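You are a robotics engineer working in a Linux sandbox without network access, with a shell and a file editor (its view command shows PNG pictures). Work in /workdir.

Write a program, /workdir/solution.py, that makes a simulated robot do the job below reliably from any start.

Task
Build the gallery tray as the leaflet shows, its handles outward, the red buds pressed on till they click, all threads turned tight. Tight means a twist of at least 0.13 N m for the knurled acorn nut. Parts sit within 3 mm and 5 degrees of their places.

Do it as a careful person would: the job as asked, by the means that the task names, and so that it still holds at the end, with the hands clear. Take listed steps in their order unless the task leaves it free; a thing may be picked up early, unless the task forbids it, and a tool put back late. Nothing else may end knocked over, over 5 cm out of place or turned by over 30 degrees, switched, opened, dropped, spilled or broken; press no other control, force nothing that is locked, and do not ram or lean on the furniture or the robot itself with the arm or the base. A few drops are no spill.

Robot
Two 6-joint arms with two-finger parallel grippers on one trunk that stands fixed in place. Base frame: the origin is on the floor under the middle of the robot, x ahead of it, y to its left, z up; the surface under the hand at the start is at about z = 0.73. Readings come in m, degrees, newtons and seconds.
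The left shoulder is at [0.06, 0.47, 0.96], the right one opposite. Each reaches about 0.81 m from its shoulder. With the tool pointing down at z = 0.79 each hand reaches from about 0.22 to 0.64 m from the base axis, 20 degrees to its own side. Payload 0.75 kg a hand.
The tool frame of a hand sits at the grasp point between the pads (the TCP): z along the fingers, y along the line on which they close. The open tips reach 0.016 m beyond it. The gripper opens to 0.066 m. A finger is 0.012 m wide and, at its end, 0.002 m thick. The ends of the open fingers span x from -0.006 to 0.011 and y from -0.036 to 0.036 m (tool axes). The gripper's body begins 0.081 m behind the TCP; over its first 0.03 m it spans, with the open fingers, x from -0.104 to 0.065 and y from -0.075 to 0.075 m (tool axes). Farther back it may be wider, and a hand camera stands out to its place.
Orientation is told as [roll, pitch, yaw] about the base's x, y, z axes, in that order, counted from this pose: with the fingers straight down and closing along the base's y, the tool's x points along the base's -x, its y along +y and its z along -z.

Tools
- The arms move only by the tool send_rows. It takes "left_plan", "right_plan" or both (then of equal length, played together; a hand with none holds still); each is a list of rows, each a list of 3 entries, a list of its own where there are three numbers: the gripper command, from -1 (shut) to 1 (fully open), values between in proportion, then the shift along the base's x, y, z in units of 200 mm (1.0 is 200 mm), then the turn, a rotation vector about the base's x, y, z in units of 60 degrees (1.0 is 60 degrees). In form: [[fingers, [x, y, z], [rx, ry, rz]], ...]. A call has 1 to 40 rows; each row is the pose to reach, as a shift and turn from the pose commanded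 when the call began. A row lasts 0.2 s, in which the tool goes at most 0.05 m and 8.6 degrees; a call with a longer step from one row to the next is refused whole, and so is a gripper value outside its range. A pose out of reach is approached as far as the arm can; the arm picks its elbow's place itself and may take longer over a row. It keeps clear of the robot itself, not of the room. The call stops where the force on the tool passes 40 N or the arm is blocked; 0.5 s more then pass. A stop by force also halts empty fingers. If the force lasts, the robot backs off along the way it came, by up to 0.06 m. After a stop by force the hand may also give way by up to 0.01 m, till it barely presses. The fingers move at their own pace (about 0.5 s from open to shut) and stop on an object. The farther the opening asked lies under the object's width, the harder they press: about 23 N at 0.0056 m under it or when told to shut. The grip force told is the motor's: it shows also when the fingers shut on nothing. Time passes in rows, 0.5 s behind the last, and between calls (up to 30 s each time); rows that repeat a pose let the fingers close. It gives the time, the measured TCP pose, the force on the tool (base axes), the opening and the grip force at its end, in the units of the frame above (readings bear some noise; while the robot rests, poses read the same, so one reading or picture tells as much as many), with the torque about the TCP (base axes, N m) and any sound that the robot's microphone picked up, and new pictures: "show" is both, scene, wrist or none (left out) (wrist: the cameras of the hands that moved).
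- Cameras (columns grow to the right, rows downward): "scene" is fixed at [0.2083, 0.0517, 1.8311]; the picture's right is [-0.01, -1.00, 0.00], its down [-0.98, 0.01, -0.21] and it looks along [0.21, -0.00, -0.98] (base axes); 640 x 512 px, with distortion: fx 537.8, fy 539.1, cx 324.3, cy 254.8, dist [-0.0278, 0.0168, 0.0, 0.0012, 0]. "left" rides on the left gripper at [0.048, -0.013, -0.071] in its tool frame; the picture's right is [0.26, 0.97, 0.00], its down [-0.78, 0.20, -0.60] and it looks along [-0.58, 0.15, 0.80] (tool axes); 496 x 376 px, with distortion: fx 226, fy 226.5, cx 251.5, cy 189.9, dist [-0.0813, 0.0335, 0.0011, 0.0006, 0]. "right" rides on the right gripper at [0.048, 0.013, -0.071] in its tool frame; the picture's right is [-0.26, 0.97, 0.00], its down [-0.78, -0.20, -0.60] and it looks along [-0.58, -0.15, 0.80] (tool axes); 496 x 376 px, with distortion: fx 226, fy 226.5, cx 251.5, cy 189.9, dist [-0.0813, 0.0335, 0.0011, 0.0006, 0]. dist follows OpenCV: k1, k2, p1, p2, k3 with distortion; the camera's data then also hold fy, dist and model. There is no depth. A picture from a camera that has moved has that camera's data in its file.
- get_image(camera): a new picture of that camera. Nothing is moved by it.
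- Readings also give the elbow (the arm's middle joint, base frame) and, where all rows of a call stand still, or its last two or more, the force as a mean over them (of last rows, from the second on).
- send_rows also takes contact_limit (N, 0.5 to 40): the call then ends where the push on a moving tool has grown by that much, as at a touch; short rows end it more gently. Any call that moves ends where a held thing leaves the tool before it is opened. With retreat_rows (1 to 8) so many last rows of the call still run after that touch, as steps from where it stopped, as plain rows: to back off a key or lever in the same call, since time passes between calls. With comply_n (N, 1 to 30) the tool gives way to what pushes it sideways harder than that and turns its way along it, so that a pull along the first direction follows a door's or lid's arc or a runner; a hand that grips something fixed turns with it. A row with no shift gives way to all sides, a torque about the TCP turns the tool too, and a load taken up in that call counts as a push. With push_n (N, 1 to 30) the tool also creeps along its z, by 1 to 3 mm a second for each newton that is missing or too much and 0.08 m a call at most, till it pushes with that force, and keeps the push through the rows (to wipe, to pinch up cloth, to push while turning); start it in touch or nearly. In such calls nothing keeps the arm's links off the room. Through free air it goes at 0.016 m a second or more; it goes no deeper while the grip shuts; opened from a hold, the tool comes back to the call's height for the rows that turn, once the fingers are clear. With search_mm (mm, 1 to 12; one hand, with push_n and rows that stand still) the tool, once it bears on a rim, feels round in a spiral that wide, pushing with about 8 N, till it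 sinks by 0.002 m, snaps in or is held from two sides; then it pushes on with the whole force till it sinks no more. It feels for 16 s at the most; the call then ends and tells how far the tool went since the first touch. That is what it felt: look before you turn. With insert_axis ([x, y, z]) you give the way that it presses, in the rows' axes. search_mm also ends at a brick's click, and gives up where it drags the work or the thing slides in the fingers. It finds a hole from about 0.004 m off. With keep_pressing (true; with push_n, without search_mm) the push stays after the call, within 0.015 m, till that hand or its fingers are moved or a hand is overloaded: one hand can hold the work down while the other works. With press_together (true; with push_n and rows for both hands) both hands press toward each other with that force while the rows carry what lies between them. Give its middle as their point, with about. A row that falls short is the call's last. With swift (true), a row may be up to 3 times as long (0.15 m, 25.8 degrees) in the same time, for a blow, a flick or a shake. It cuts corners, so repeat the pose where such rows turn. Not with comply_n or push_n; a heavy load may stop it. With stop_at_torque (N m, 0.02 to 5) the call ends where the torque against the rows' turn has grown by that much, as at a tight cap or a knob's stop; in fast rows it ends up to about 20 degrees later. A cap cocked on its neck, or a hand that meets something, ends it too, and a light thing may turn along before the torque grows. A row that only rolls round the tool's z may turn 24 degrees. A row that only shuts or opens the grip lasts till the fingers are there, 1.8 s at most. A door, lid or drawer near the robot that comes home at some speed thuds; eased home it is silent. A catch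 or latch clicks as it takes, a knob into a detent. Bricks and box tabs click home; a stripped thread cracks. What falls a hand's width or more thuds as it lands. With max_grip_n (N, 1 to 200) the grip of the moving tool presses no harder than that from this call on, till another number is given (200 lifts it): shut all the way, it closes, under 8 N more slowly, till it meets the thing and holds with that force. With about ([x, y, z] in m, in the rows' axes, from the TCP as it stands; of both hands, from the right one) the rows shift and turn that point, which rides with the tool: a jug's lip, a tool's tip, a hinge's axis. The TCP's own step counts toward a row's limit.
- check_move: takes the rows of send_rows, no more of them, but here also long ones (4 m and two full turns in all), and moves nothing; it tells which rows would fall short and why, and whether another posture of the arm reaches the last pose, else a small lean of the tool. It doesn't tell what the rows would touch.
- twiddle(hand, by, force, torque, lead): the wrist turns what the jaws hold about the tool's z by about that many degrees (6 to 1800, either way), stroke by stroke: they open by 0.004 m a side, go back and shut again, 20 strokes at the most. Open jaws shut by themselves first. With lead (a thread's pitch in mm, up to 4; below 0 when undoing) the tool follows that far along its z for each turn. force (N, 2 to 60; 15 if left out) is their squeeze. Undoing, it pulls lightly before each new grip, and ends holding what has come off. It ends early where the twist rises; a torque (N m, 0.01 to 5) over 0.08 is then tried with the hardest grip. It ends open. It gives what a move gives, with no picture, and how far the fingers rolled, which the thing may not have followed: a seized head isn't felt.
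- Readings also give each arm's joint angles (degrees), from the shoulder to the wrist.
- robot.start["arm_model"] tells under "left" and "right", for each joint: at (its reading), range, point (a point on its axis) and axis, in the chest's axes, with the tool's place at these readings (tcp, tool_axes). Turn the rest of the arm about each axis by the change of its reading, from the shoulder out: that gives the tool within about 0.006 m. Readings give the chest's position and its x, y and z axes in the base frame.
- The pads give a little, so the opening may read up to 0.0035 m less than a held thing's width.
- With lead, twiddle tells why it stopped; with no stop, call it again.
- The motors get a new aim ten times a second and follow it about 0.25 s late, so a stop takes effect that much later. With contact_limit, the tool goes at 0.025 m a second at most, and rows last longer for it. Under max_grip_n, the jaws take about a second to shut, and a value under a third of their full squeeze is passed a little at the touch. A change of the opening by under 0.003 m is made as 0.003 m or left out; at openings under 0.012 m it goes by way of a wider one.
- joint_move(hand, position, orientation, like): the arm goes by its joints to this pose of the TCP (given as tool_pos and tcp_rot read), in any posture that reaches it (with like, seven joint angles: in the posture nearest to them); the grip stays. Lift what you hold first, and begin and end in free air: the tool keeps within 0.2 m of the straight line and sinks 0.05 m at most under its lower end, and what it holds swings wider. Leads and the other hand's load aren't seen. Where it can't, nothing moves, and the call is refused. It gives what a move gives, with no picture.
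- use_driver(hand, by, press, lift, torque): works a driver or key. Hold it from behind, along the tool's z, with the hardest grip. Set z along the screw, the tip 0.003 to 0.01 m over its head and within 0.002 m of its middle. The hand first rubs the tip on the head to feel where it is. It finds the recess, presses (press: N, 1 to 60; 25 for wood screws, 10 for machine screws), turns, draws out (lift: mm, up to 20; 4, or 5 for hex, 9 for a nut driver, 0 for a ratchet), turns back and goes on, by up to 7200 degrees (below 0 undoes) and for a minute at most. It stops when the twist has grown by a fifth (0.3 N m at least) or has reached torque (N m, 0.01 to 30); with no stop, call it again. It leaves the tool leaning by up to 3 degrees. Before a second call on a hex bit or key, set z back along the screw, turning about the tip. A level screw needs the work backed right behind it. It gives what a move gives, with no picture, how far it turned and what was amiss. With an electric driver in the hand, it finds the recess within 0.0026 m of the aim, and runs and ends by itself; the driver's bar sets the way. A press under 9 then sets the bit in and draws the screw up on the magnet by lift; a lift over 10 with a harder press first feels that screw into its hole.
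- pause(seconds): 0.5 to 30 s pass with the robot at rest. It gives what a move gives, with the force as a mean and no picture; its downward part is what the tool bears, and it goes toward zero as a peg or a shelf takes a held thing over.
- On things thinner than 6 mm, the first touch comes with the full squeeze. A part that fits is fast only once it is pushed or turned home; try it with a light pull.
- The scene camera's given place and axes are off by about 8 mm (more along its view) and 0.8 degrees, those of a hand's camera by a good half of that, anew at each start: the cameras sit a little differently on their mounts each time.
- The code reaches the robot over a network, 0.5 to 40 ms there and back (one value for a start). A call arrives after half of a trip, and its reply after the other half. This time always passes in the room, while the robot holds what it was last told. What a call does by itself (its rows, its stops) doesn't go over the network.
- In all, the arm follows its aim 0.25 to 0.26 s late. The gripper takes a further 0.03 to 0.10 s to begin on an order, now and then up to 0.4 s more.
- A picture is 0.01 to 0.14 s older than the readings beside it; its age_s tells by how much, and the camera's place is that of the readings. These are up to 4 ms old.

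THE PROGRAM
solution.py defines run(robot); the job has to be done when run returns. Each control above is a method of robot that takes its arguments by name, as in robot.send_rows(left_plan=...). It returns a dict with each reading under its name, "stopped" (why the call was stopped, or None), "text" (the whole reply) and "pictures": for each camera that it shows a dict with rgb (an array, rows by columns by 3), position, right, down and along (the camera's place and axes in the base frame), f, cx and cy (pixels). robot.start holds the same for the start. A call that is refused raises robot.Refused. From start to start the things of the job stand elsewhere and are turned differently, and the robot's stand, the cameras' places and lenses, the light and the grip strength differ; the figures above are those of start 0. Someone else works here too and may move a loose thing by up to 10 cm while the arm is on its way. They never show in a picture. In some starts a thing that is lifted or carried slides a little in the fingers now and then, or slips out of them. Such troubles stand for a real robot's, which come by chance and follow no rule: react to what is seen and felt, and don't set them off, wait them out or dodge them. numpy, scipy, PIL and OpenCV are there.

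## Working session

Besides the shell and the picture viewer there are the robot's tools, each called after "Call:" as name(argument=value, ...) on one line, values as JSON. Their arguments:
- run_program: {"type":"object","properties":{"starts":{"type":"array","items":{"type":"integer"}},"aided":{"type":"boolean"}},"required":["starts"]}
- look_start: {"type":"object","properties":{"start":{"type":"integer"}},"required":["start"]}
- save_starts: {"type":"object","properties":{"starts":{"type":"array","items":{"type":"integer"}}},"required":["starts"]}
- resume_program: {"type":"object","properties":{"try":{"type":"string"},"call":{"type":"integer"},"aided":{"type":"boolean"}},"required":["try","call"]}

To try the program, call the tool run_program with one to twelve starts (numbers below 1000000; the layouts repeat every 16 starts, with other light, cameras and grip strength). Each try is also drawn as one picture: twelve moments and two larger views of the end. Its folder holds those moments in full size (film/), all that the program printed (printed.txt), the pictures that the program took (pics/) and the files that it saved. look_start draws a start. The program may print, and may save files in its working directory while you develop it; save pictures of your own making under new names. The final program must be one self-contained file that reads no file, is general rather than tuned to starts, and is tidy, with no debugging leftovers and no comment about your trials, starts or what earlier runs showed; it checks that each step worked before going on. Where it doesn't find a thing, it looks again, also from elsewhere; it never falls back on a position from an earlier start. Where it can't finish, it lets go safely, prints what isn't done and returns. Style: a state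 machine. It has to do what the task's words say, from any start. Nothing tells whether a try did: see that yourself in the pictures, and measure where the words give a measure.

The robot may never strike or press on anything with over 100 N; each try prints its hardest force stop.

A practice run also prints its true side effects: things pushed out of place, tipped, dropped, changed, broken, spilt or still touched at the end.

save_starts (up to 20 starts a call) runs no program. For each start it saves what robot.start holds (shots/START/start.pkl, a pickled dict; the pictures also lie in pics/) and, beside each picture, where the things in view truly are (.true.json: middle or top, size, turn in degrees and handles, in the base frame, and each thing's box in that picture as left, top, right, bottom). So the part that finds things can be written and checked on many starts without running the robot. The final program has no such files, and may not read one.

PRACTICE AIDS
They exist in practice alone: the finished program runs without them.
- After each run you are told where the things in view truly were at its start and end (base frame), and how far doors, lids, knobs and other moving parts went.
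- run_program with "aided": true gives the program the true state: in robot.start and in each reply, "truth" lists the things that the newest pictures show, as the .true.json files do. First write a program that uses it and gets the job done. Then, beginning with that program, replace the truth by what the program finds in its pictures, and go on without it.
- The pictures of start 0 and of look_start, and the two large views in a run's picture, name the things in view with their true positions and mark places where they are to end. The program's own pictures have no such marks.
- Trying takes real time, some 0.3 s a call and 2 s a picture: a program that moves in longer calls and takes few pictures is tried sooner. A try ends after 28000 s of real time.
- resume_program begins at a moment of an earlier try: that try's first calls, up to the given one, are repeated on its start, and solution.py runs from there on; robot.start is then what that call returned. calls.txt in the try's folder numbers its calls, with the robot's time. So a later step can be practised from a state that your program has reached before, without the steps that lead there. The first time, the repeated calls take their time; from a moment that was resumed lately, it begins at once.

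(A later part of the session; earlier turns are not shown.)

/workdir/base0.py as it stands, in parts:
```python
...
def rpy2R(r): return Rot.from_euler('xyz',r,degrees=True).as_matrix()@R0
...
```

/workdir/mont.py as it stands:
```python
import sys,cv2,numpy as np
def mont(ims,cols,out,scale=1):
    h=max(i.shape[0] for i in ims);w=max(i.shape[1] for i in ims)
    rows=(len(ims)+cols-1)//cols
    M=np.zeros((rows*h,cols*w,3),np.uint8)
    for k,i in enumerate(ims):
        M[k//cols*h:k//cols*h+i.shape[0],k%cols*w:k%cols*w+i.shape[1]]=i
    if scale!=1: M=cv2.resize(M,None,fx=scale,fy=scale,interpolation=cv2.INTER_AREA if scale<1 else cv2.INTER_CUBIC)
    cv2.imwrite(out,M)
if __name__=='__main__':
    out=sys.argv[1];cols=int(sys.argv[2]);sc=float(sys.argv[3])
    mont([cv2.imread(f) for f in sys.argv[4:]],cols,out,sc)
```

View /workdir/v/a.png

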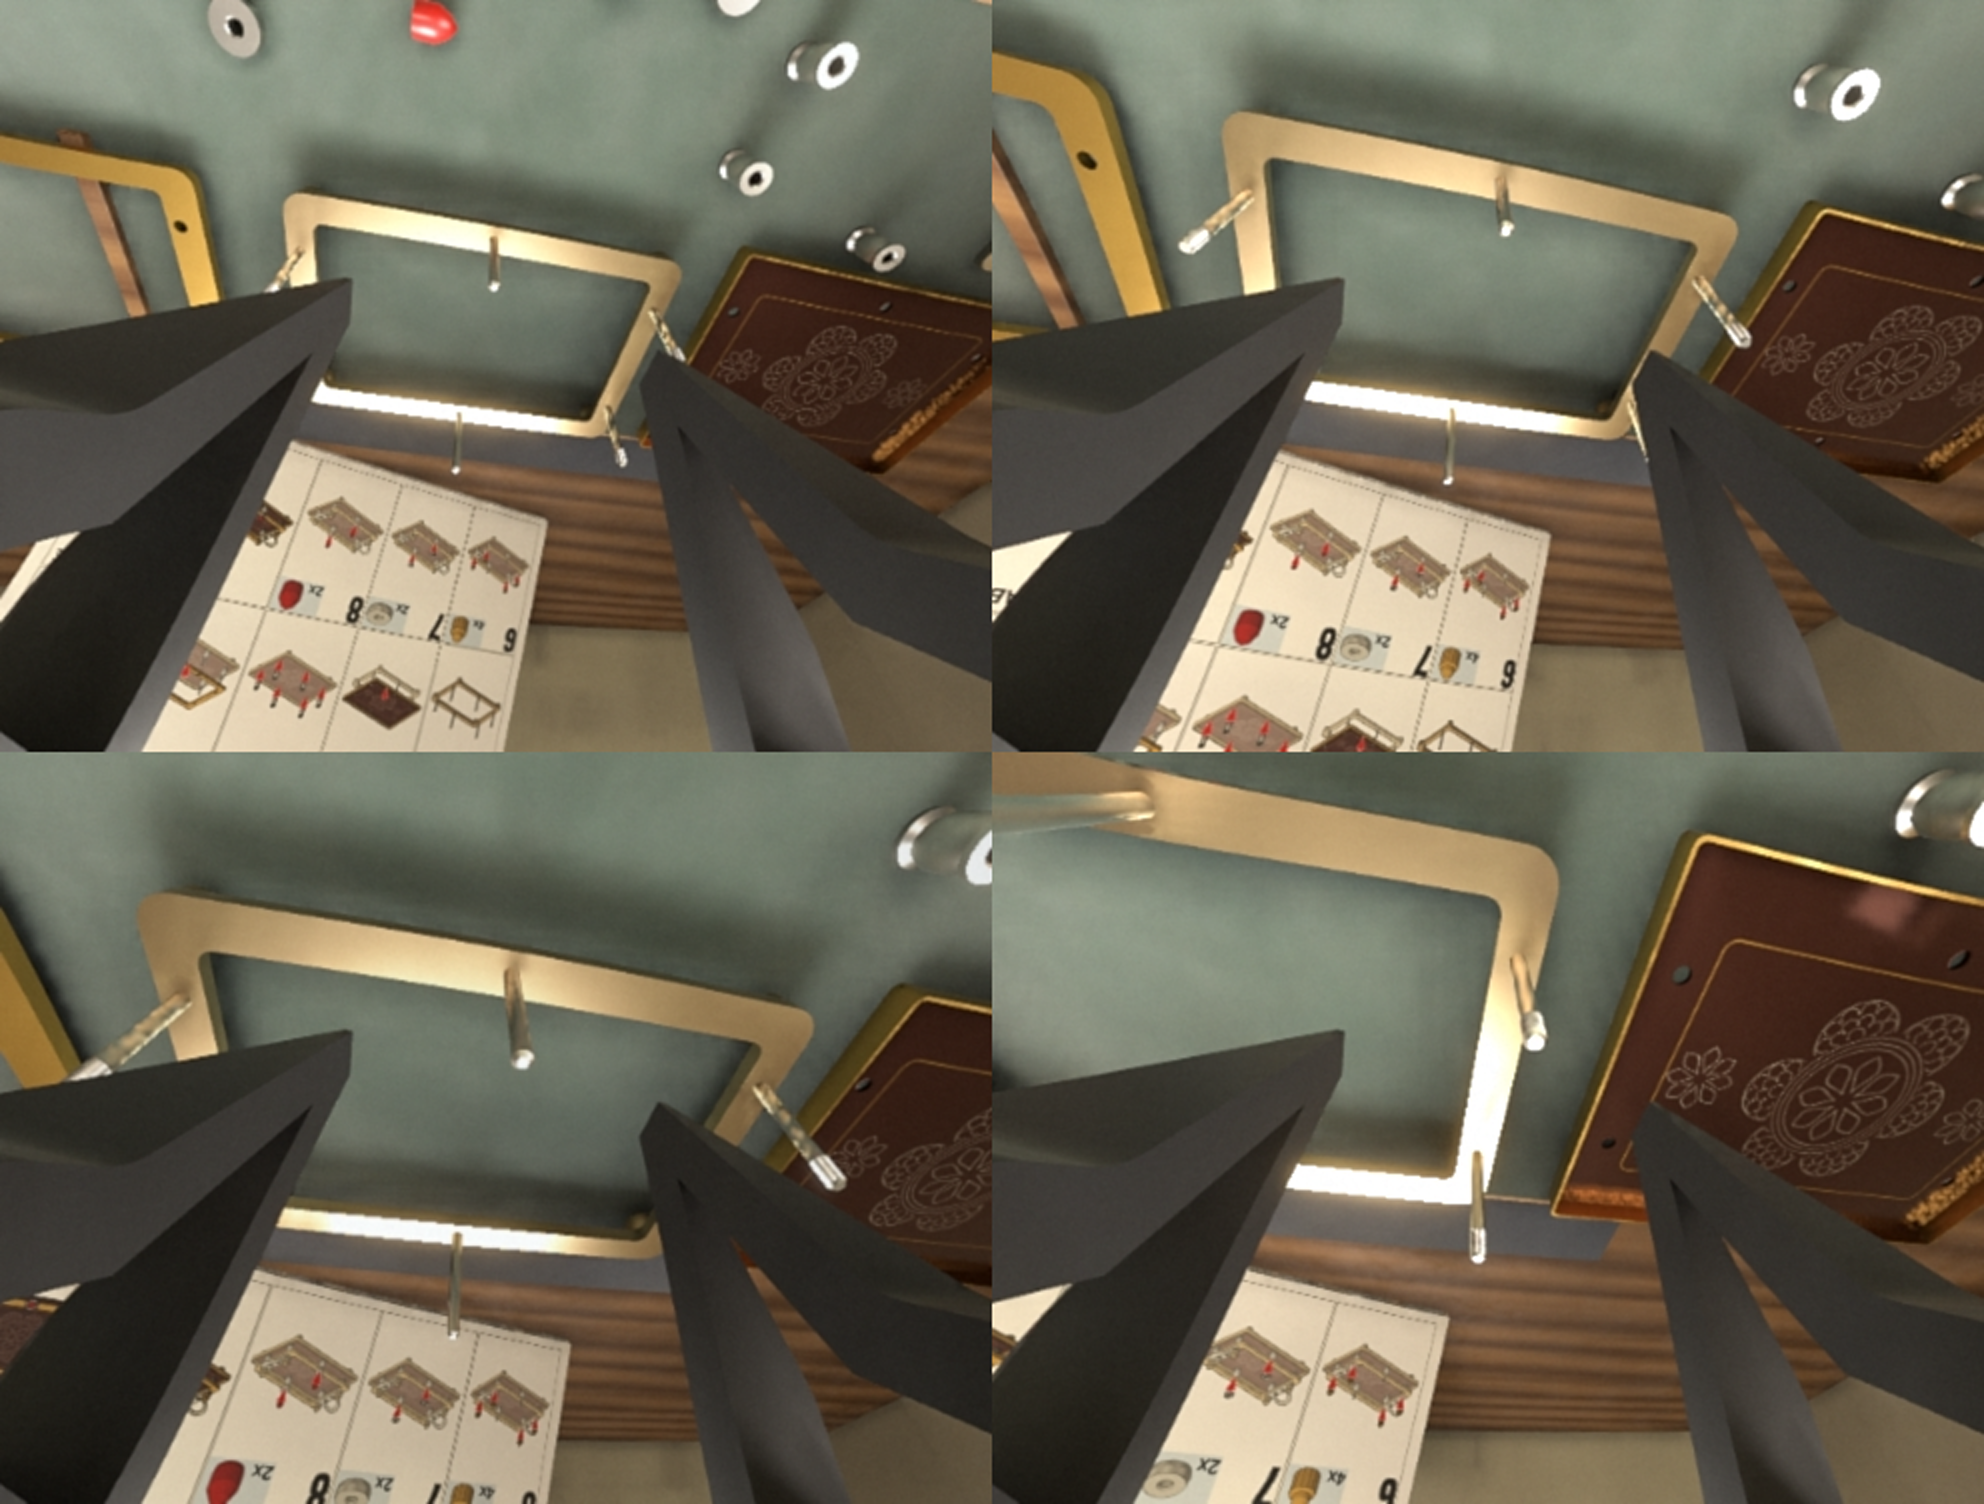

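View /workdir/v/b.png

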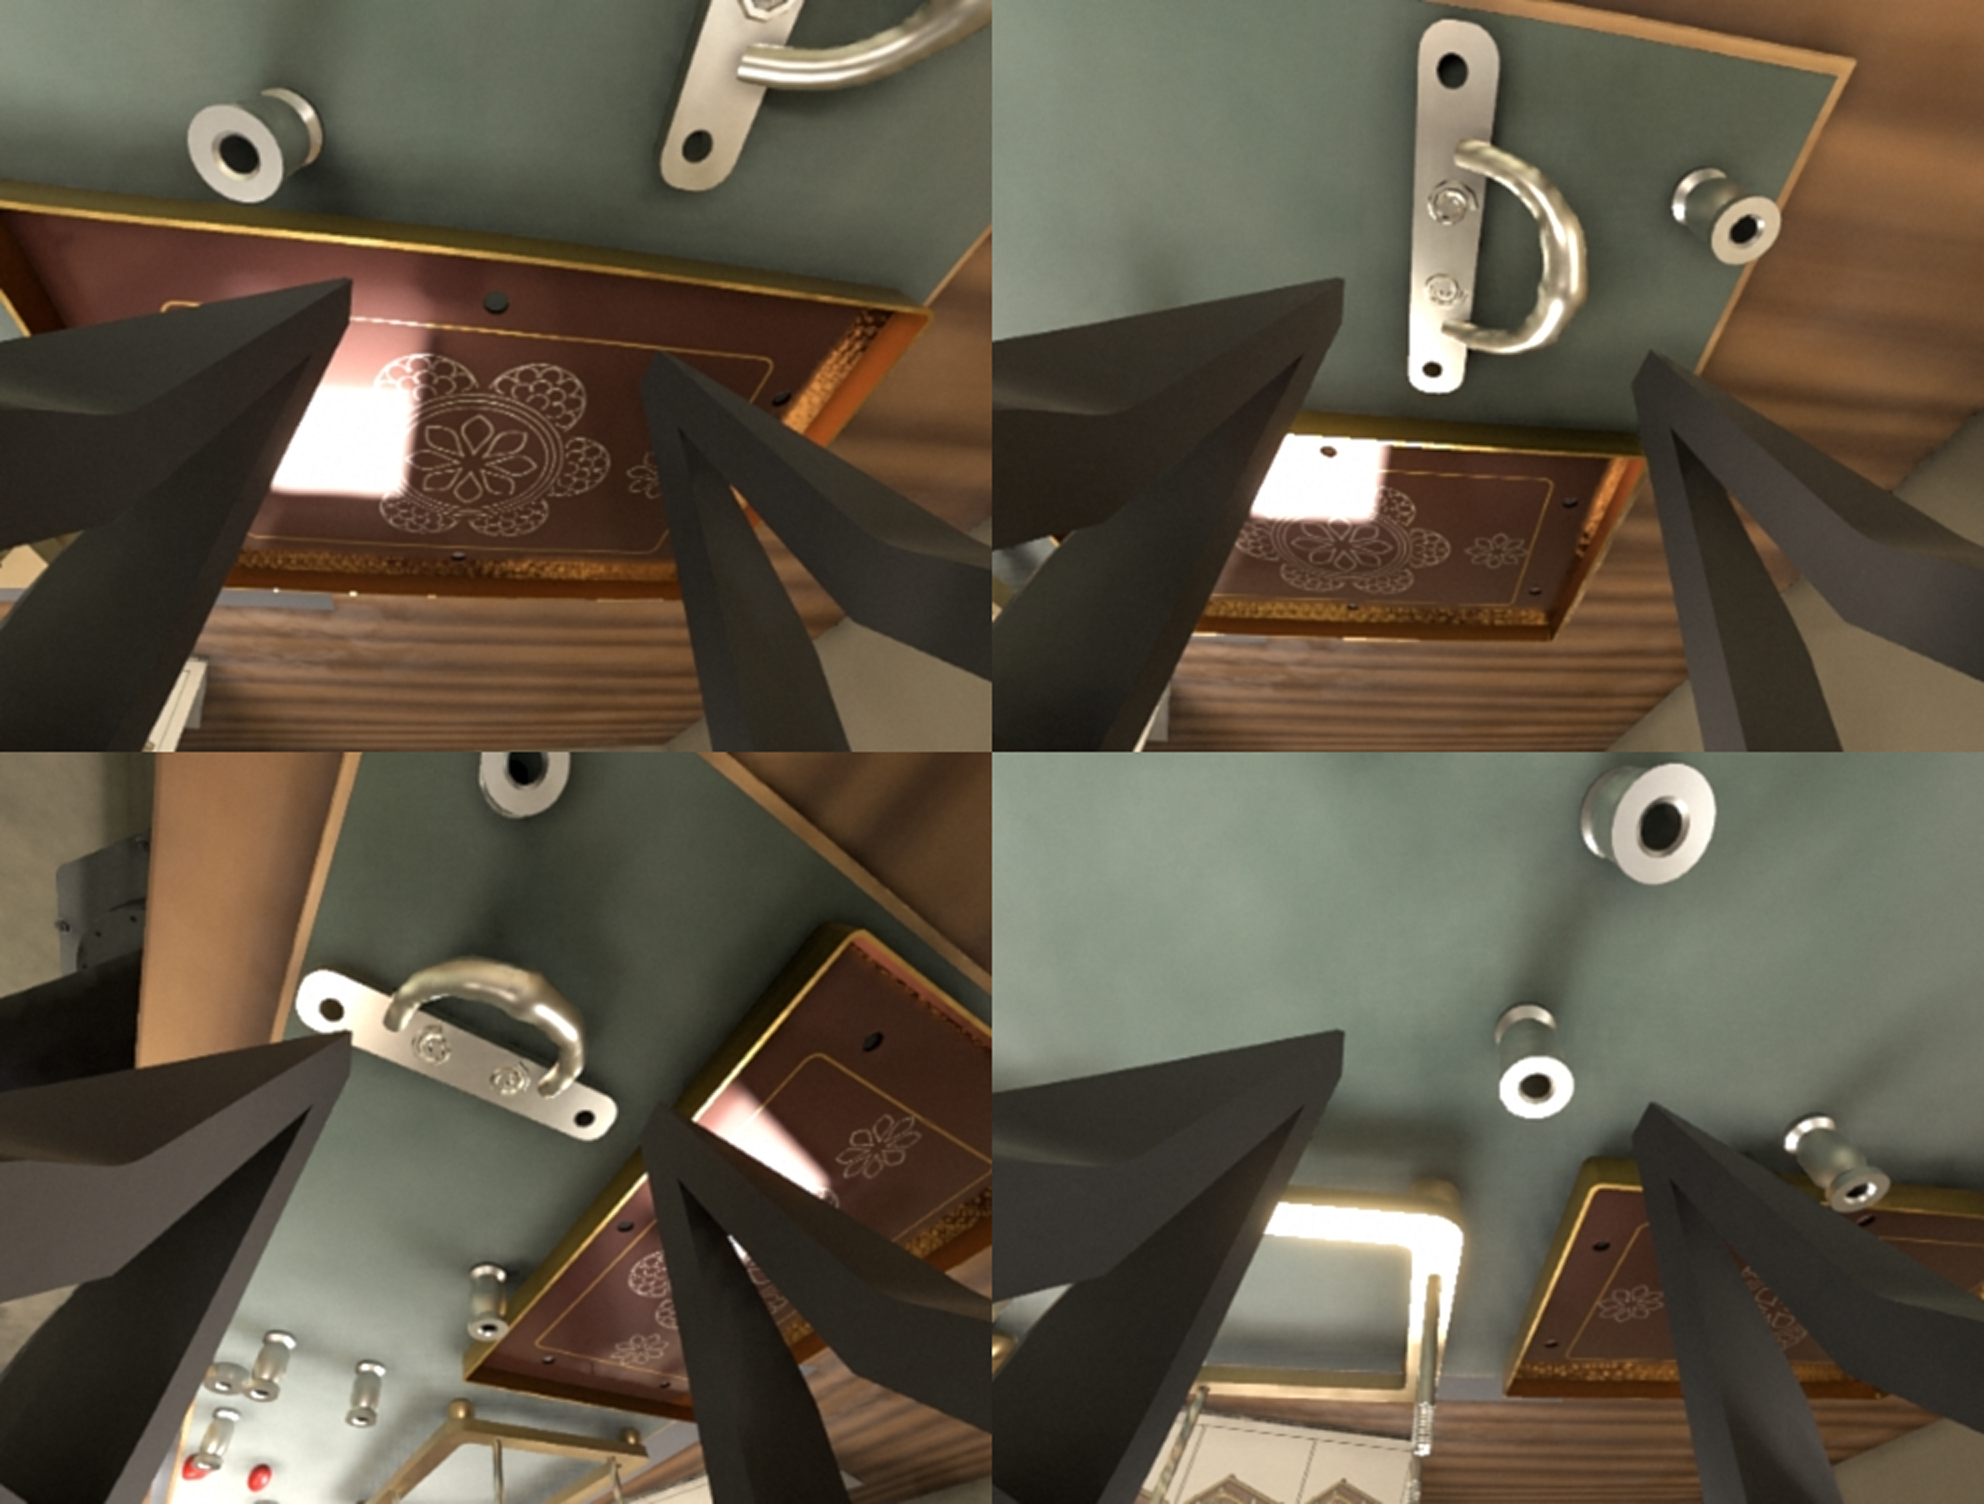

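View /workdir/v/c.png

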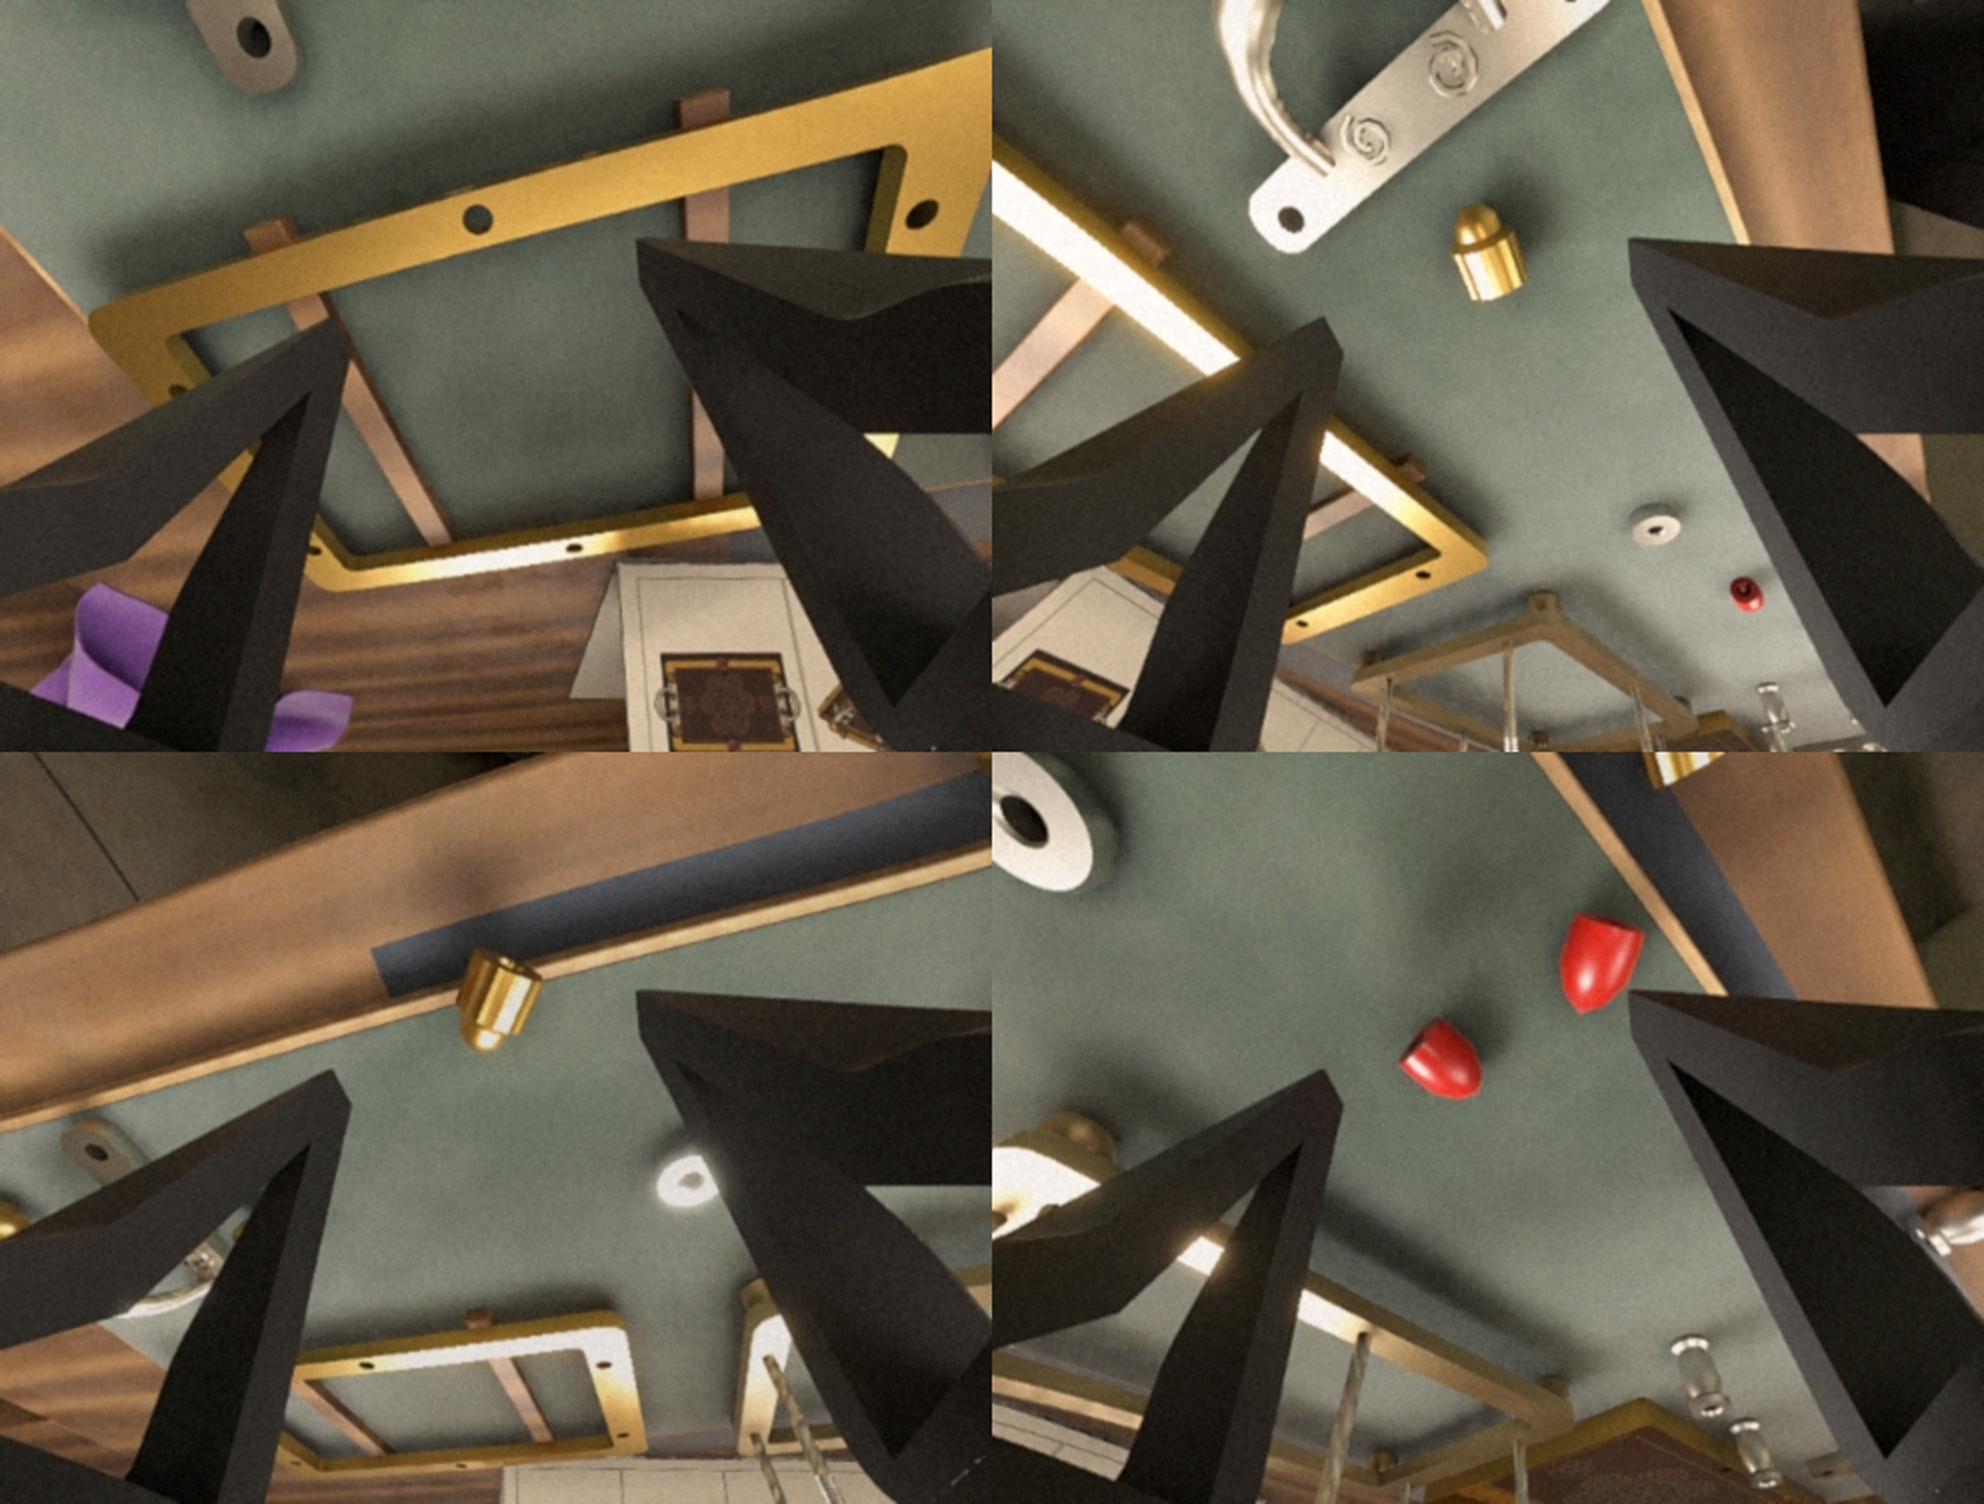

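```bash
cd /workdir; which gcc cc g++ clang tcc as ld rustc go; lscpu | egrep 'Model name|Flags|MHz|L2|L3' | cut -c1-1500; df -h /workdir /tmp | cat; python3 -c "
import numpy as np,scipy,cv2,time,PIL,sys
print(np.__version__,scipy.__version__,cv2.__version__,PIL.__version__,hasattr(cv2,'dnn'))
a=np.random.rand(2000,2000).astype('f4');t=time.time();a@a;a@a;print(32/(time.time()-t),'GFLOPS')
a=np.random.rand(100000,288).astype('f4');b=np.random.rand(288,32).astype('f4');t=time.time()
for i in range(5):a@b
print(5*2*1e5*288*32/1e9/(time.time()-t))
import pkgutil;print([m.name for m in pkgutil.iter_modules() if 'site-packages' in str(m.module_finder)])
"
```

```text
Filesystem      Size  Used Avail Use% Mounted on
/dev/vda        252G  1.4G   80G   2% /
/dev/vda        252G  1.4G   80G   2% /
2.3.5 1.16.1 4.12.0 12.3.0 True
368.0777962127549 GFLOPS
151.61680982153362
['OpenGL', 'PIL', 'absl', 'etils', 'fsspec', 'glfw', 'importlib_resources', 'mujoco', 'numpy', 'scipy', 'typing_extensions', 'zipp']which: no gcc in (/usr/local/sbin:/usr/local/bin:/usr/sbin:/usr/bin:/sbin:/bin)
which: no cc in (/usr/local/sbin:/usr/local/bin:/usr/sbin:/usr/bin:/sbin:/bin)
which: no g++ in (/usr/local/sbin:/usr/local/bin:/usr/sbin:/usr/bin:/sbin:/bin)
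which: no clang in (/usr/local/sbin:/usr/local/bin:/usr/sbin:/usr/bin:/sbin:/bin)
which: no tcc in (/usr/local/sbin:/usr/local/bin:/usr/sbin:/usr/bin:/sbin:/bin)
which: no as in (/usr/local/sbin:/usr/local/bin:/usr/sbin:/usr/bin:/sbin:/bin)
which: no ld in (/usr/local/sbin:/usr/local/bin:/usr/sbin:/usr/bin:/sbin:/bin)
which: no rustc in (/usr/local/sbin:/usr/local/bin:/usr/sbin:/usr/bin:/sbin:/bin)
which: no go in (/usr/local/sbin:/usr/local/bin:/usr/sbin:/usr/bin:/sbin:/bin)
bash: lscpu: command not found
```

Call:
run_program(starts=[16,17,18,19], aided=true)

```text
start 16: the program ran to its end; ended at 195 s after 197 calls; force stops 0; side effects: none; picture: runs/004_start16/film.png
truly, at the start (base frame, m): cast foot frame middle [0.54, 0.045, 0.779], turned -90.0 degrees; chased oblong plate middle [0.54, 0.338, 0.747], turned -90.0 degrees; baluster middle [0.403, 0.175, 0.755], turned -90.0 degrees; baluster middle [0.349, 0.185, 0.755], turned 39.0 degrees; baluster middle [0.427, 0.282, 0.755], turned -90.0 degrees; baluster middle [0.285, 0.18, 0.738], turned 89.0 degrees; baluster middle [0.335, 0.08, 0.755], turned -31.0 degrees; baluster middle [0.349, 0.455, 0.755], turned 113.0 degrees; gallery rail middle [0.54, -0.252, 0.751], turned -90.0 degrees; scroll handle middle [0.372, -0.306, 0.756], turned -90.0 degrees; scroll handle middle [0.372, 0.396, 0.756], turned 90.0 degrees; rosette middle [0.391, -0.095, 0.744], turned -135.0 degrees; rosette middle [0.329, 0.135, 0.744], turned -148.0 degrees; knurled acorn nut middle [0.314, -0.144, 0.749], turned 62.0 degrees; knurled acorn nut middle [0.377, -0.253, 0.749], turned -16.0 degrees; knurled acorn nut middle [0.288, -0.021, 0.739], turned -105.0 degrees
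truly, at the end (base frame, m): cast foot frame middle [0.54, 0.045, 0.779], turned -90.0 degrees; chased oblong plate middle [0.54, 0.338, 0.747], turned -90.0 degrees; baluster middle [0.403, 0.175, 0.755], turned -90.0 degrees; baluster middle [0.349, 0.185, 0.755], turned 39.0 degrees; baluster middle [0.427, 0.282, 0.755], turned -90.0 degrees; baluster middle [0.285, 0.18, 0.738], turned 89.0 degrees; baluster middle [0.335, 0.08, 0.755], turned -31.0 degrees; baluster middle [0.349, 0.455, 0.755], turned 113.0 degrees; gallery rail middle [0.54, -0.252, 0.751], turned -90.0 degrees; scroll handle middle [0.372, -0.306, 0.756], turned -90.0 degrees; scroll handle middle [0.372, 0.396, 0.756], turned 90.0 degrees; rosette middle [0.391, -0.095, 0.744], turned -135.0 degrees; rosette middle [0.329, 0.135, 0.744], turned -148.0 degrees; knurled acorn nut middle [0.314, -0.144, 0.749], turned 62.0 degrees; knurled acorn nut middle [0.377, -0.253, 0.749], turned -16.0 degrees; knurled acorn nut middle [0.288, -0.021, 0.739], turned -105.0 degrees

start 17: the program ran to its end; ended at 227 s after 231 calls; force stops 0; side effects: none; picture: runs/004_start17/film.png
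truly, at the start (base frame, m): cast foot frame middle [0.54, 0.045, 0.779], turned -90.0 degrees; chased oblong plate middle [0.562, 0.33, 0.747], turned -88.0 degrees; baluster middle [0.403, 0.175, 0.755], turned -90.0 degrees; baluster middle [0.358, 0.268, 0.755], turned 39.0 degrees; baluster middle [0.375, 0.376, 0.755], turned 28.0 degrees; baluster middle [0.326, 0.023, 0.755], turned 138.0 degrees; baluster middle [0.312, -0.062, 0.755], turned 3.0 degrees; baluster middle [0.296, 0.297, 0.745], turned -90.0 degrees; gallery rail middle [0.54, -0.252, 0.751], turned -90.0 degrees; scroll handle middle [0.372, -0.306, 0.756], turned -90.0 degrees; scroll handle middle [0.398, 0.486, 0.756], turned 20.0 degrees; rosette middle [0.366, -0.08, 0.744], turned -59.0 degrees; rosette middle [0.319, 0.078, 0.744], turned -180.0 degrees; knurled acorn nut middle [0.335, -0.021, 0.749], turned -178.0 degrees; knurled acorn nut middle [0.419, -0.236, 0.749], turned -102.0 degrees; knurled acorn nut middle [0.396, -0.144, 0.749], turned -3.0 degrees
truly, at the end (base frame, m): cast foot frame middle [0.54, 0.045, 0.779], turned -90.0 degrees; chased oblong plate middle [0.562, 0.33, 0.747], turned -88.0 degrees; baluster middle [0.403, 0.175, 0.755], turned -90.0 degrees; baluster middle [0.358, 0.268, 0.755], turned 39.0 degrees; baluster middle [0.375, 0.376, 0.755], turned 28.0 degrees; baluster middle [0.326, 0.023, 0.755], turned 138.0 degrees; baluster middle [0.312, -0.062, 0.755], turned 3.0 degrees; baluster middle [0.296, 0.297, 0.745], turned -90.0 degrees; gallery rail middle [0.54, -0.252, 0.751], turned -90.0 degrees; scroll handle middle [0.372, -0.306, 0.756], turned -90.0 degrees; scroll handle middle [0.398, 0.486, 0.756], turned 20.0 degrees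; rosette middle [0.366, -0.08, 0.744], turned -59.0 degrees; rosette middle [0.319, 0.078, 0.744], turned -180.0 degrees; knurled acorn nut middle [0.335, -0.021, 0.749], turned -178.0 degrees; knurled acorn nut middle [0.419, -0.236, 0.749], turned -102.0 degrees; knurled acorn nut middle [0.396, -0.144, 0.749], turned -3.0 degrees

start 18: the program ran to its end; ended at 193 s after 203 calls; force stops 0; side effects: none; picture: runs/004_start18/film.png
truly, at the start (base frame, m): cast foot frame middle [0.565, 0.08, 0.774], turned -10.0 degrees; chased oblong plate middle [0.587, 0.439, 0.747], turned -73.0 degrees; baluster middle [0.37, 0.226, 0.755], turned -164.0 degrees; baluster middle [0.324, 0.13, 0.755], turned 64.0 degrees; baluster middle [0.339, 0.327, 0.755], turned 180.0 degrees; baluster middle [0.441, 0.248, 0.755], turned 119.0 degrees; baluster middle [0.326, 0.271, 0.755], turned -47.0 degrees; baluster middle [0.418, 0.37, 0.755], turned 51.0 degrees; gallery rail middle [0.54, -0.202, 0.751], turned -90.0 degrees; scroll handle middle [0.403, -0.304, 0.756], turned 5.0 degrees; scroll handle middle [0.347, 0.477, 0.756], turned -57.0 degrees; rosette middle [0.403, -0.04, 0.744], turned -90.0 degrees; rosette middle [0.295, 0.066, 0.734], turned 126.0 degrees; knurled acorn nut middle [0.403, -0.095, 0.752], turned -90.0 degrees; knurled acorn nut middle [0.4, -0.204, 0.749], turned 176.0 degrees; knurled acorn nut middle [0.345, -0.095, 0.752], turned -90.0 degrees
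truly, at the end (base frame, m): cast foot frame middle [0.565, 0.08, 0.774], turned -10.0 degrees; chased oblong plate middle [0.587, 0.439, 0.747], turned -73.0 degrees; baluster middle [0.37, 0.226, 0.755], turned -164.0 degrees; baluster middle [0.324, 0.13, 0.755], turned 64.0 degrees; baluster middle [0.339, 0.327, 0.755], turned 180.0 degrees; baluster middle [0.441, 0.248, 0.755], turned 119.0 degrees; baluster middle [0.326, 0.271, 0.755], turned -47.0 degrees; baluster middle [0.418, 0.37, 0.755], turned 51.0 degrees; gallery rail middle [0.54, -0.202, 0.751], turned -90.0 degrees; scroll handle middle [0.403, -0.304, 0.756], turned 5.0 degrees; scroll handle middle [0.347, 0.477, 0.756], turned -57.0 degrees; rosette middle [0.403, -0.04, 0.744], turned -90.0 degrees; rosette middle [0.295, 0.066, 0.734], turned 126.0 degrees; knurled acorn nut middle [0.403, -0.095, 0.752], turned -90.0 degrees; knurled acorn nut middle [0.4, -0.204, 0.749], turned 176.0 degrees; knurled acorn nut middle [0.345, -0.095, 0.752], turned -90.0 degrees

start 19: the program ran to its end; ended at 212 s after 225 calls; force stops 0; side effects: none; picture: runs/004_start19/film.png
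truly, at the start (base frame, m): cast foot frame middle [0.562, 0.093, 0.774], turned 9.0 degrees; chased oblong plate middle [0.622, 0.373, 0.747], turned 91.0 degrees; baluster middle [0.403, 0.175, 0.755], turned -90.0 degrees; baluster middle [0.357, 0.233, 0.755], turned -169.0 degrees; baluster middle [0.411, 0.311, 0.755], turned 23.0 degrees; baluster middle [0.281, 0.076, 0.738], turned 88.0 degrees; baluster middle [0.339, 0.076, 0.755], turned 130.0 degrees; baluster middle [0.375, 0.273, 0.755], turned -177.0 degrees; gallery rail middle [0.54, -0.252, 0.751], turned -90.0 degrees; scroll handle middle [0.372, -0.306, 0.756], turned -90.0 degrees; scroll handle middle [0.324, 0.446, 0.756], turned -168.0 degrees; rosette middle [0.6, -0.061, 0.744], turned -74.0 degrees; rosette middle [0.298, 0.037, 0.734], turned 69.0 degrees; knurled acorn nut middle [0.433, -0.133, 0.749], turned -13.0 degrees; knurled acorn nut middle [0.363, -0.354, 0.749], turned 132.0 degrees; knurled acorn nut middle [0.298, -0.159, 0.739], turned -57.0 degrees
truly, at the end (base frame, m): cast foot frame middle [0.562, 0.093, 0.774], turned 9.0 degrees; chased oblong plate middle [0.622, 0.373, 0.747], turned 91.0 degrees; baluster middle [0.403, 0.175, 0.755], turned -90.0 degrees; baluster middle [0.357, 0.233, 0.755], turned -169.0 degrees; baluster middle [0.411, 0.311, 0.755], turned 23.0 degrees; baluster middle [0.281, 0.076, 0.738], turned 88.0 degrees; baluster middle [0.387, 0.043, 0.755], turned 131.0 degrees; baluster middle [0.375, 0.273, 0.755], turned -177.0 degrees; gallery rail middle [0.54, -0.252, 0.751], turned -90.0 degrees; scroll handle middle [0.372, -0.306, 0.756], turned -90.0 degrees; scroll handle middle [0.324, 0.446, 0.756], turned -168.0 degrees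; rosette middle [0.6, -0.061, 0.744], turned -74.0 degrees; rosette middle [0.298, 0.037, 0.734], turned 69.0 degrees; knurled acorn nut middle [0.434, -0.13, 0.749], turned 65.0 degrees; knurled acorn nut middle [0.365, -0.352, 0.749], turned 53.0 degrees; knurled acorn nut middle [0.317, -0.255, 0.749], turned -21.0 degrees
```

```bash
cd /workdir
python3 - <<'E'
import pickle,numpy as np,glob
from base0 import *
L=pickle.load(open('runs/004_start19/log.pkl','rb'))
names={}
for e in L:
    if e[0]=='pic':
        for t in e[3]['truth']: names[t['name']]=t
for t in names.values(): print(t)
p=[e for e in L if e[0]=='pic'][5]
print({k:(v if k!='rgb' else v.shape) for k,v in p[3]['pictures'][p[1]].items()})
# camera in tool frame as given
for run in ['004_start16','004_start17','004_start18']:
  L=pickle.load(open(f'runs/{run}/log.pkl','rb'))
  for h in ['left','right']:
    out=[]
    for e in L:
        if e[0]=='pic' and e[1]==h:
            c=e[3]['pictures'][h];R=rpy2R(e[4][h+'_tcp_rot']);p=np.array(e[4][h+'_tool_pos'])
            out.append(np.r_[R.T@(c['position']-p)*1000,R.T@c['right'],R.T@c['along']])
    print(run,h,np.round(np.median(out,0),4),np.round(np.std(out,0)[:4],4))
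E
cat runs/003_start0/pics/010_left.json; ls runs/004_start19/pics | head -20
```

```text
{'name': 'cast foot frame', 'centre': [0.562, 0.093, 0.774], 'size': [0.24, 0.16, 0.078], 'yaw': 9.0, 'tilt': 3, 'foot_top_z': [0.73, 0.819]}
{'name': 'chased oblong plate', 'centre': [0.622, 0.373, 0.747], 'size': [0.265, 0.185, 0.014], 'yaw': 91.0, 'tilt': 0, 'foot_top_z': [0.74, 0.754]}
{'name': 'baluster', 'centre': [0.375, 0.273, 0.755], 'size': [0.017, 0.017, 0.03], 'yaw': -177.0, 'tilt': 0, 'foot_top_z': [0.74, 0.77]}
{'name': 'gallery rail', 'centre': [0.54, -0.252, 0.751], 'size': [0.248, 0.158, 0.008], 'yaw': -90.0, 'tilt': 0, 'foot_top_z': [0.747, 0.755]}
{'name': 'scroll handle', 'centre': [0.324, 0.446, 0.756], 'size': [0.049, 0.108, 0.033], 'yaw': -168.0, 'tilt': 0, 'foot_top_z': [0.74, 0.773]}
{'name': 'rosette', 'centre': [0.298, 0.037, 0.734], 'size': [0.024, 0.024, 0.008], 'yaw': 69.0, 'tilt': 0, 'foot_top_z': [0.73, 0.738]}
{'name': 'knurled acorn nut', 'centre': [0.298, -0.159, 0.739], 'size': [0.019, 0.019, 0.024], 'yaw': -57.0, 'tilt': 90, 'foot_top_z': [0.73, 0.749]}
{'position': array([0.3168, 0.4068, 0.9161]), 'right': array([-0.7974,  0.5962,  0.0926]), 'down': array([0.5289, 0.6167, 0.5831]), 'along': array([ 0.2904,  0.514 , -0.8071]), 'f': 226.0, 'cx': 251.5, 'cy': 189.9, 'fy': 226.5, 'dist': array([-0.0813,  0.0335,  0.0011,  0.0006,  0.    ]), 'model': 'radial', 'age_s': 0.127, 'rgb': (376, 496, 3)}
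004_start16 left [ 4.80617e+01 -1.29841e+01 -7.15130e+01  2.55200e-01  9.66900e-01
  9.00000e-04 -5.76200e-01  1.51200e-01  8.03200e-01] [0.3102 0.2255 0.2083 0.0006]
004_start16 right [ 4.79734e+01  1.33203e+01 -7.08387e+01 -2.57000e-01  9.66400e-01
  9.00000e-04 -5.75300e-01 -1.53400e-01  8.03400e-01] [0.5392 0.2705 0.163  0.0006]
004_start17 left [ 4.79345e+01 -1.21156e+01 -7.15716e+01  2.55900e-01  9.66700e-01
 -6.00000e-04 -5.76900e-01  1.53200e-01  8.02400e-01] [0.4265 0.2346 0.2674 0.0005]
004_start17 right [ 4.80620e+01  1.17962e+01 -7.09501e+01 -2.56100e-01  9.66700e-01
 -8.00000e-04 -5.77000e-01 -1.52300e-01  8.02400e-01] [5.376e-01 2.504e-01 2.516e-01 5.000e-04]
004_start18 left [ 4.83762e+01 -1.24796e+01 -7.14789e+01  2.57100e-01  9.66400e-01
 -9.00000e-04 -5.77700e-01  1.54400e-01  8.01600e-01] [0.2666 0.3269 0.1811 0.0005]
004_start18 right [ 4.74200e+01  1.23689e+01 -7.09324e+01 -2.54700e-01  9.67000e-01
 -5.00000e-04 -5.78300e-01 -1.52200e-01  8.01600e-01] [0.4631 0.3421 0.1706 0.0006]
{"position": [0.4191, 0.0339, 0.9791], "right": [-0.2548, 0.967, -0.0013], "down": [0.7756, 0.2052, 0.5968], "along": [0.5774, 0.151, -0.8023], "f": 226.0, "cx": 251.5, "cy": 189.9, "fy": 226.5, "dist": [-0.0813, 0.0335, 0.0011, 0.0006, 0], "model": "radial", "age_s": 0.079}000_left.json
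000_left.png
000_right.json
000_right.png
000_scene.json
000_scene.png
002_scene.json
002_scene.png
004_left.json
004_left.png
006_left.json
006_left.png
008_left.json
008_left.png
011_left.json
011_left.png
013_left.json
013_left.png
015_left.json
015_left.png
```

```bash
cd /workdir; cat > g0.py <<'E'
import numpy as np, cv2, pickle
from scipy.spatial.transform import Rotation as Rot
from base0 import rpy2R
def rv(w): return cv2.Rodrigues(np.asarray(w,float))[0]
def Rz(d): return rv([0,0,np.radians(d)])
class Cam:
    def __init__(s,p):
        R=np.c_[p['right'],p['down'],p['along']];u,_,v=np.linalg.svd(R);s.R=u@v;s.c=np.array(p['position'],float)
        s.f=np.array([p['f'],p['fy']]);s.pp=np.array([p['cx'],p['cy']]);s.d=np.array(p['dist']);s.rgb=p['rgb']
        s.R0=s.R.copy();s.c0=s.c.copy()
    def pc(s,Q):
        z=np.maximum(Q[...,2],1e-3);x=Q[...,0]/z;y=Q[...,1]/z;r2=np.minimum(x*x+y*y,4);k1,k2,p1,p2,k3=s.d
        g=1+r2*(k1+r2*k2)
        return np.stack([x*g+2*p1*x*y+p2*(r2+2*x*x),y*g+p1*(r2+2*y*y)+2*p2*x*y],-1)*s.f+s.pp
    def proj(s,P): return s.pc((P-s.c)@s.R)
    def rays(s,uv):
        K=np.array([[s.f[0],0,s.pp[0]],[0,s.f[1],s.pp[1]],[0,0,1]])
        n=cv2.undistortPointsIter(np.asarray(uv,float).reshape(-1,1,2),K,s.d,None,None,(3,20,1e-8)).reshape(-1,2)
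        return np.c_[n,np.ones(len(n))]@s.R.T
    def hit(s,uv,z):
        d=s.rays(uv);return s.c+d*((z-s.c[2])/d[:,2])[:,None]
def pics(run):
    out=[]
    for e in pickle.load(open(f'runs/{run}/log.pkl','rb')):
        if e[0]=='pic':
            c=Cam(e[3]['pictures'][e[1]]);c.name=e[1];c.truth=e[3].get('truth');c.st=e[4];c.tag=e[2];out.append(c)
    return out
def ortho(c,z,x0,x1,y0,y1,res):
    X,Y=np.meshgrid(np.arange(x1,x0,-res),np.arange(y1,y0,-res),indexing='ij')
    uv=c.proj(np.stack([X,Y,X*0+z],-1)).astype('f4')
    return cv2.remap(c.rgb,uv[...,0],uv[...,1],cv2.INTER_CUBIC)
E
python3 - <<'E'
from g0 import *
P=pics('003_start0')
s=P[-1]
print(s.hit([(122,168),(528,168),(541,320),(112,321)],0.74).round(3))
# manual PnP on picture 013 (frame) to look at it rectified
for k,c in enumerate(P): print(k,c.name,c.c.round(3))
c=P[6]
im=cv2.resize(c.rgb,None,fx=3,fy=3,interpolation=cv2.INTER_CUBIC)
c=P[2]
def rr(a,b,z,cx,cy): return np.array([[cx+sx*b/2,cy+sy*a/2,z] for sx,sy in((1,1),(1,-1),(-1,-1),(-1,1))])
out=[]
for c in (P[2],P[6],P[14],P[5]):
  im=np.ascontiguousarray(c.rgb[...,::-1])
  for q in (rr(.24,.16,.76,.54,.045),rr(.265,.185,.754,.54,.338),rr(.248,.158,.755,.54,-.252)):
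    pts=np.concatenate([np.linspace(q[i],q[(i+1)%4],40) for i in range(4)])
    for u in c.proj(pts): 
        if abs(u).max()<2000: cv2.circle(im,tuple(u.round().astype(int).tolist()),1,(255,255,0),-1)
  out.append(im)
from mont import mont
mont(out,2,'v/a.png')
E
```

```text
[[ 0.64   0.487  0.74 ]
 [ 0.635 -0.39   0.74 ]
 [ 0.309 -0.388  0.74 ]
 [ 0.311  0.483  0.74 ]]
0 left [0.286 0.106 1.071]
1 left [0.372 0.032 1.023]
2 left [0.419 0.034 0.979]
3 left [0.424 0.033 0.92 ]
4 left [0.453 0.14  0.924]
5 left [0.529 0.199 0.919]
6 left [0.402 0.325 0.972]
7 left [0.408 0.329 0.87 ]
8 left [0.324 0.385 0.882]
9 left [0.343 0.442 0.882]
10 left [0.355 0.159 0.865]
11 left [0.283 0.123 0.863]
12 left [0.236 0.169 0.864]
13 left [ 0.284 -0.013  0.862]
14 right [ 0.402 -0.239  0.971]
15 right [ 0.434 -0.24   0.87 ]
16 right [ 0.33  -0.242  0.872]
17 right [ 0.351 -0.293  0.873]
18 right [ 0.269 -0.13   0.861]
19 right [ 0.344 -0.082  0.851]
20 right [ 0.326 -0.034  0.85 ]
21 scene [0.208 0.052 1.831]
```

View /workdir/v/a.png

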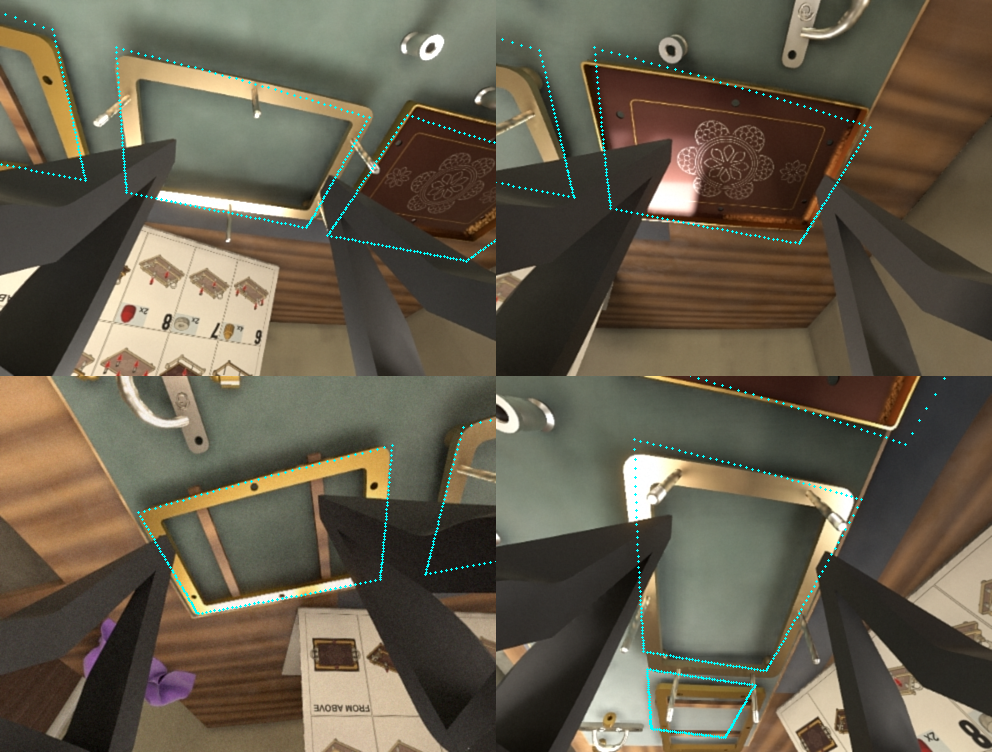

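```bash
cd /workdir; python3 - <<'E'
from g0 import *
from mont import mont
P=sum([pics(r) for r in ['003_start0','004_start16','004_start17','004_start18','004_start19']],[])
P=[c for c in P if c.name!='scene']
out=[]
for name,tl in (('baluster',90),('knurled acorn nut',90),('knurled acorn nut',0),('rosette',0)):
    L=[]
    for c in P:
        for t in c.truth:
            if t['name']==name and abs(t['tilt']-tl)<20:
                u=c.proj(np.array(t['centre']));d=((np.array(t['centre'])-c.c)@c.R)[2]
                if 50<u[0]<446 and 45<u[1]<150 and d>0: L.append((d,u,c))
    L.sort(key=lambda a:a[0])
    for d,u,c in L[:4]:
        im=cv2.getRectSubPix(c.rgb,(90,90),tuple(u.tolist()))
        out.append(cv2.resize(im[...,::-1],None,fx=4,fy=4,interpolation=cv2.INTER_CUBIC))
mont(out,4,'v/a.png')
E
```

```text
(no output)
```

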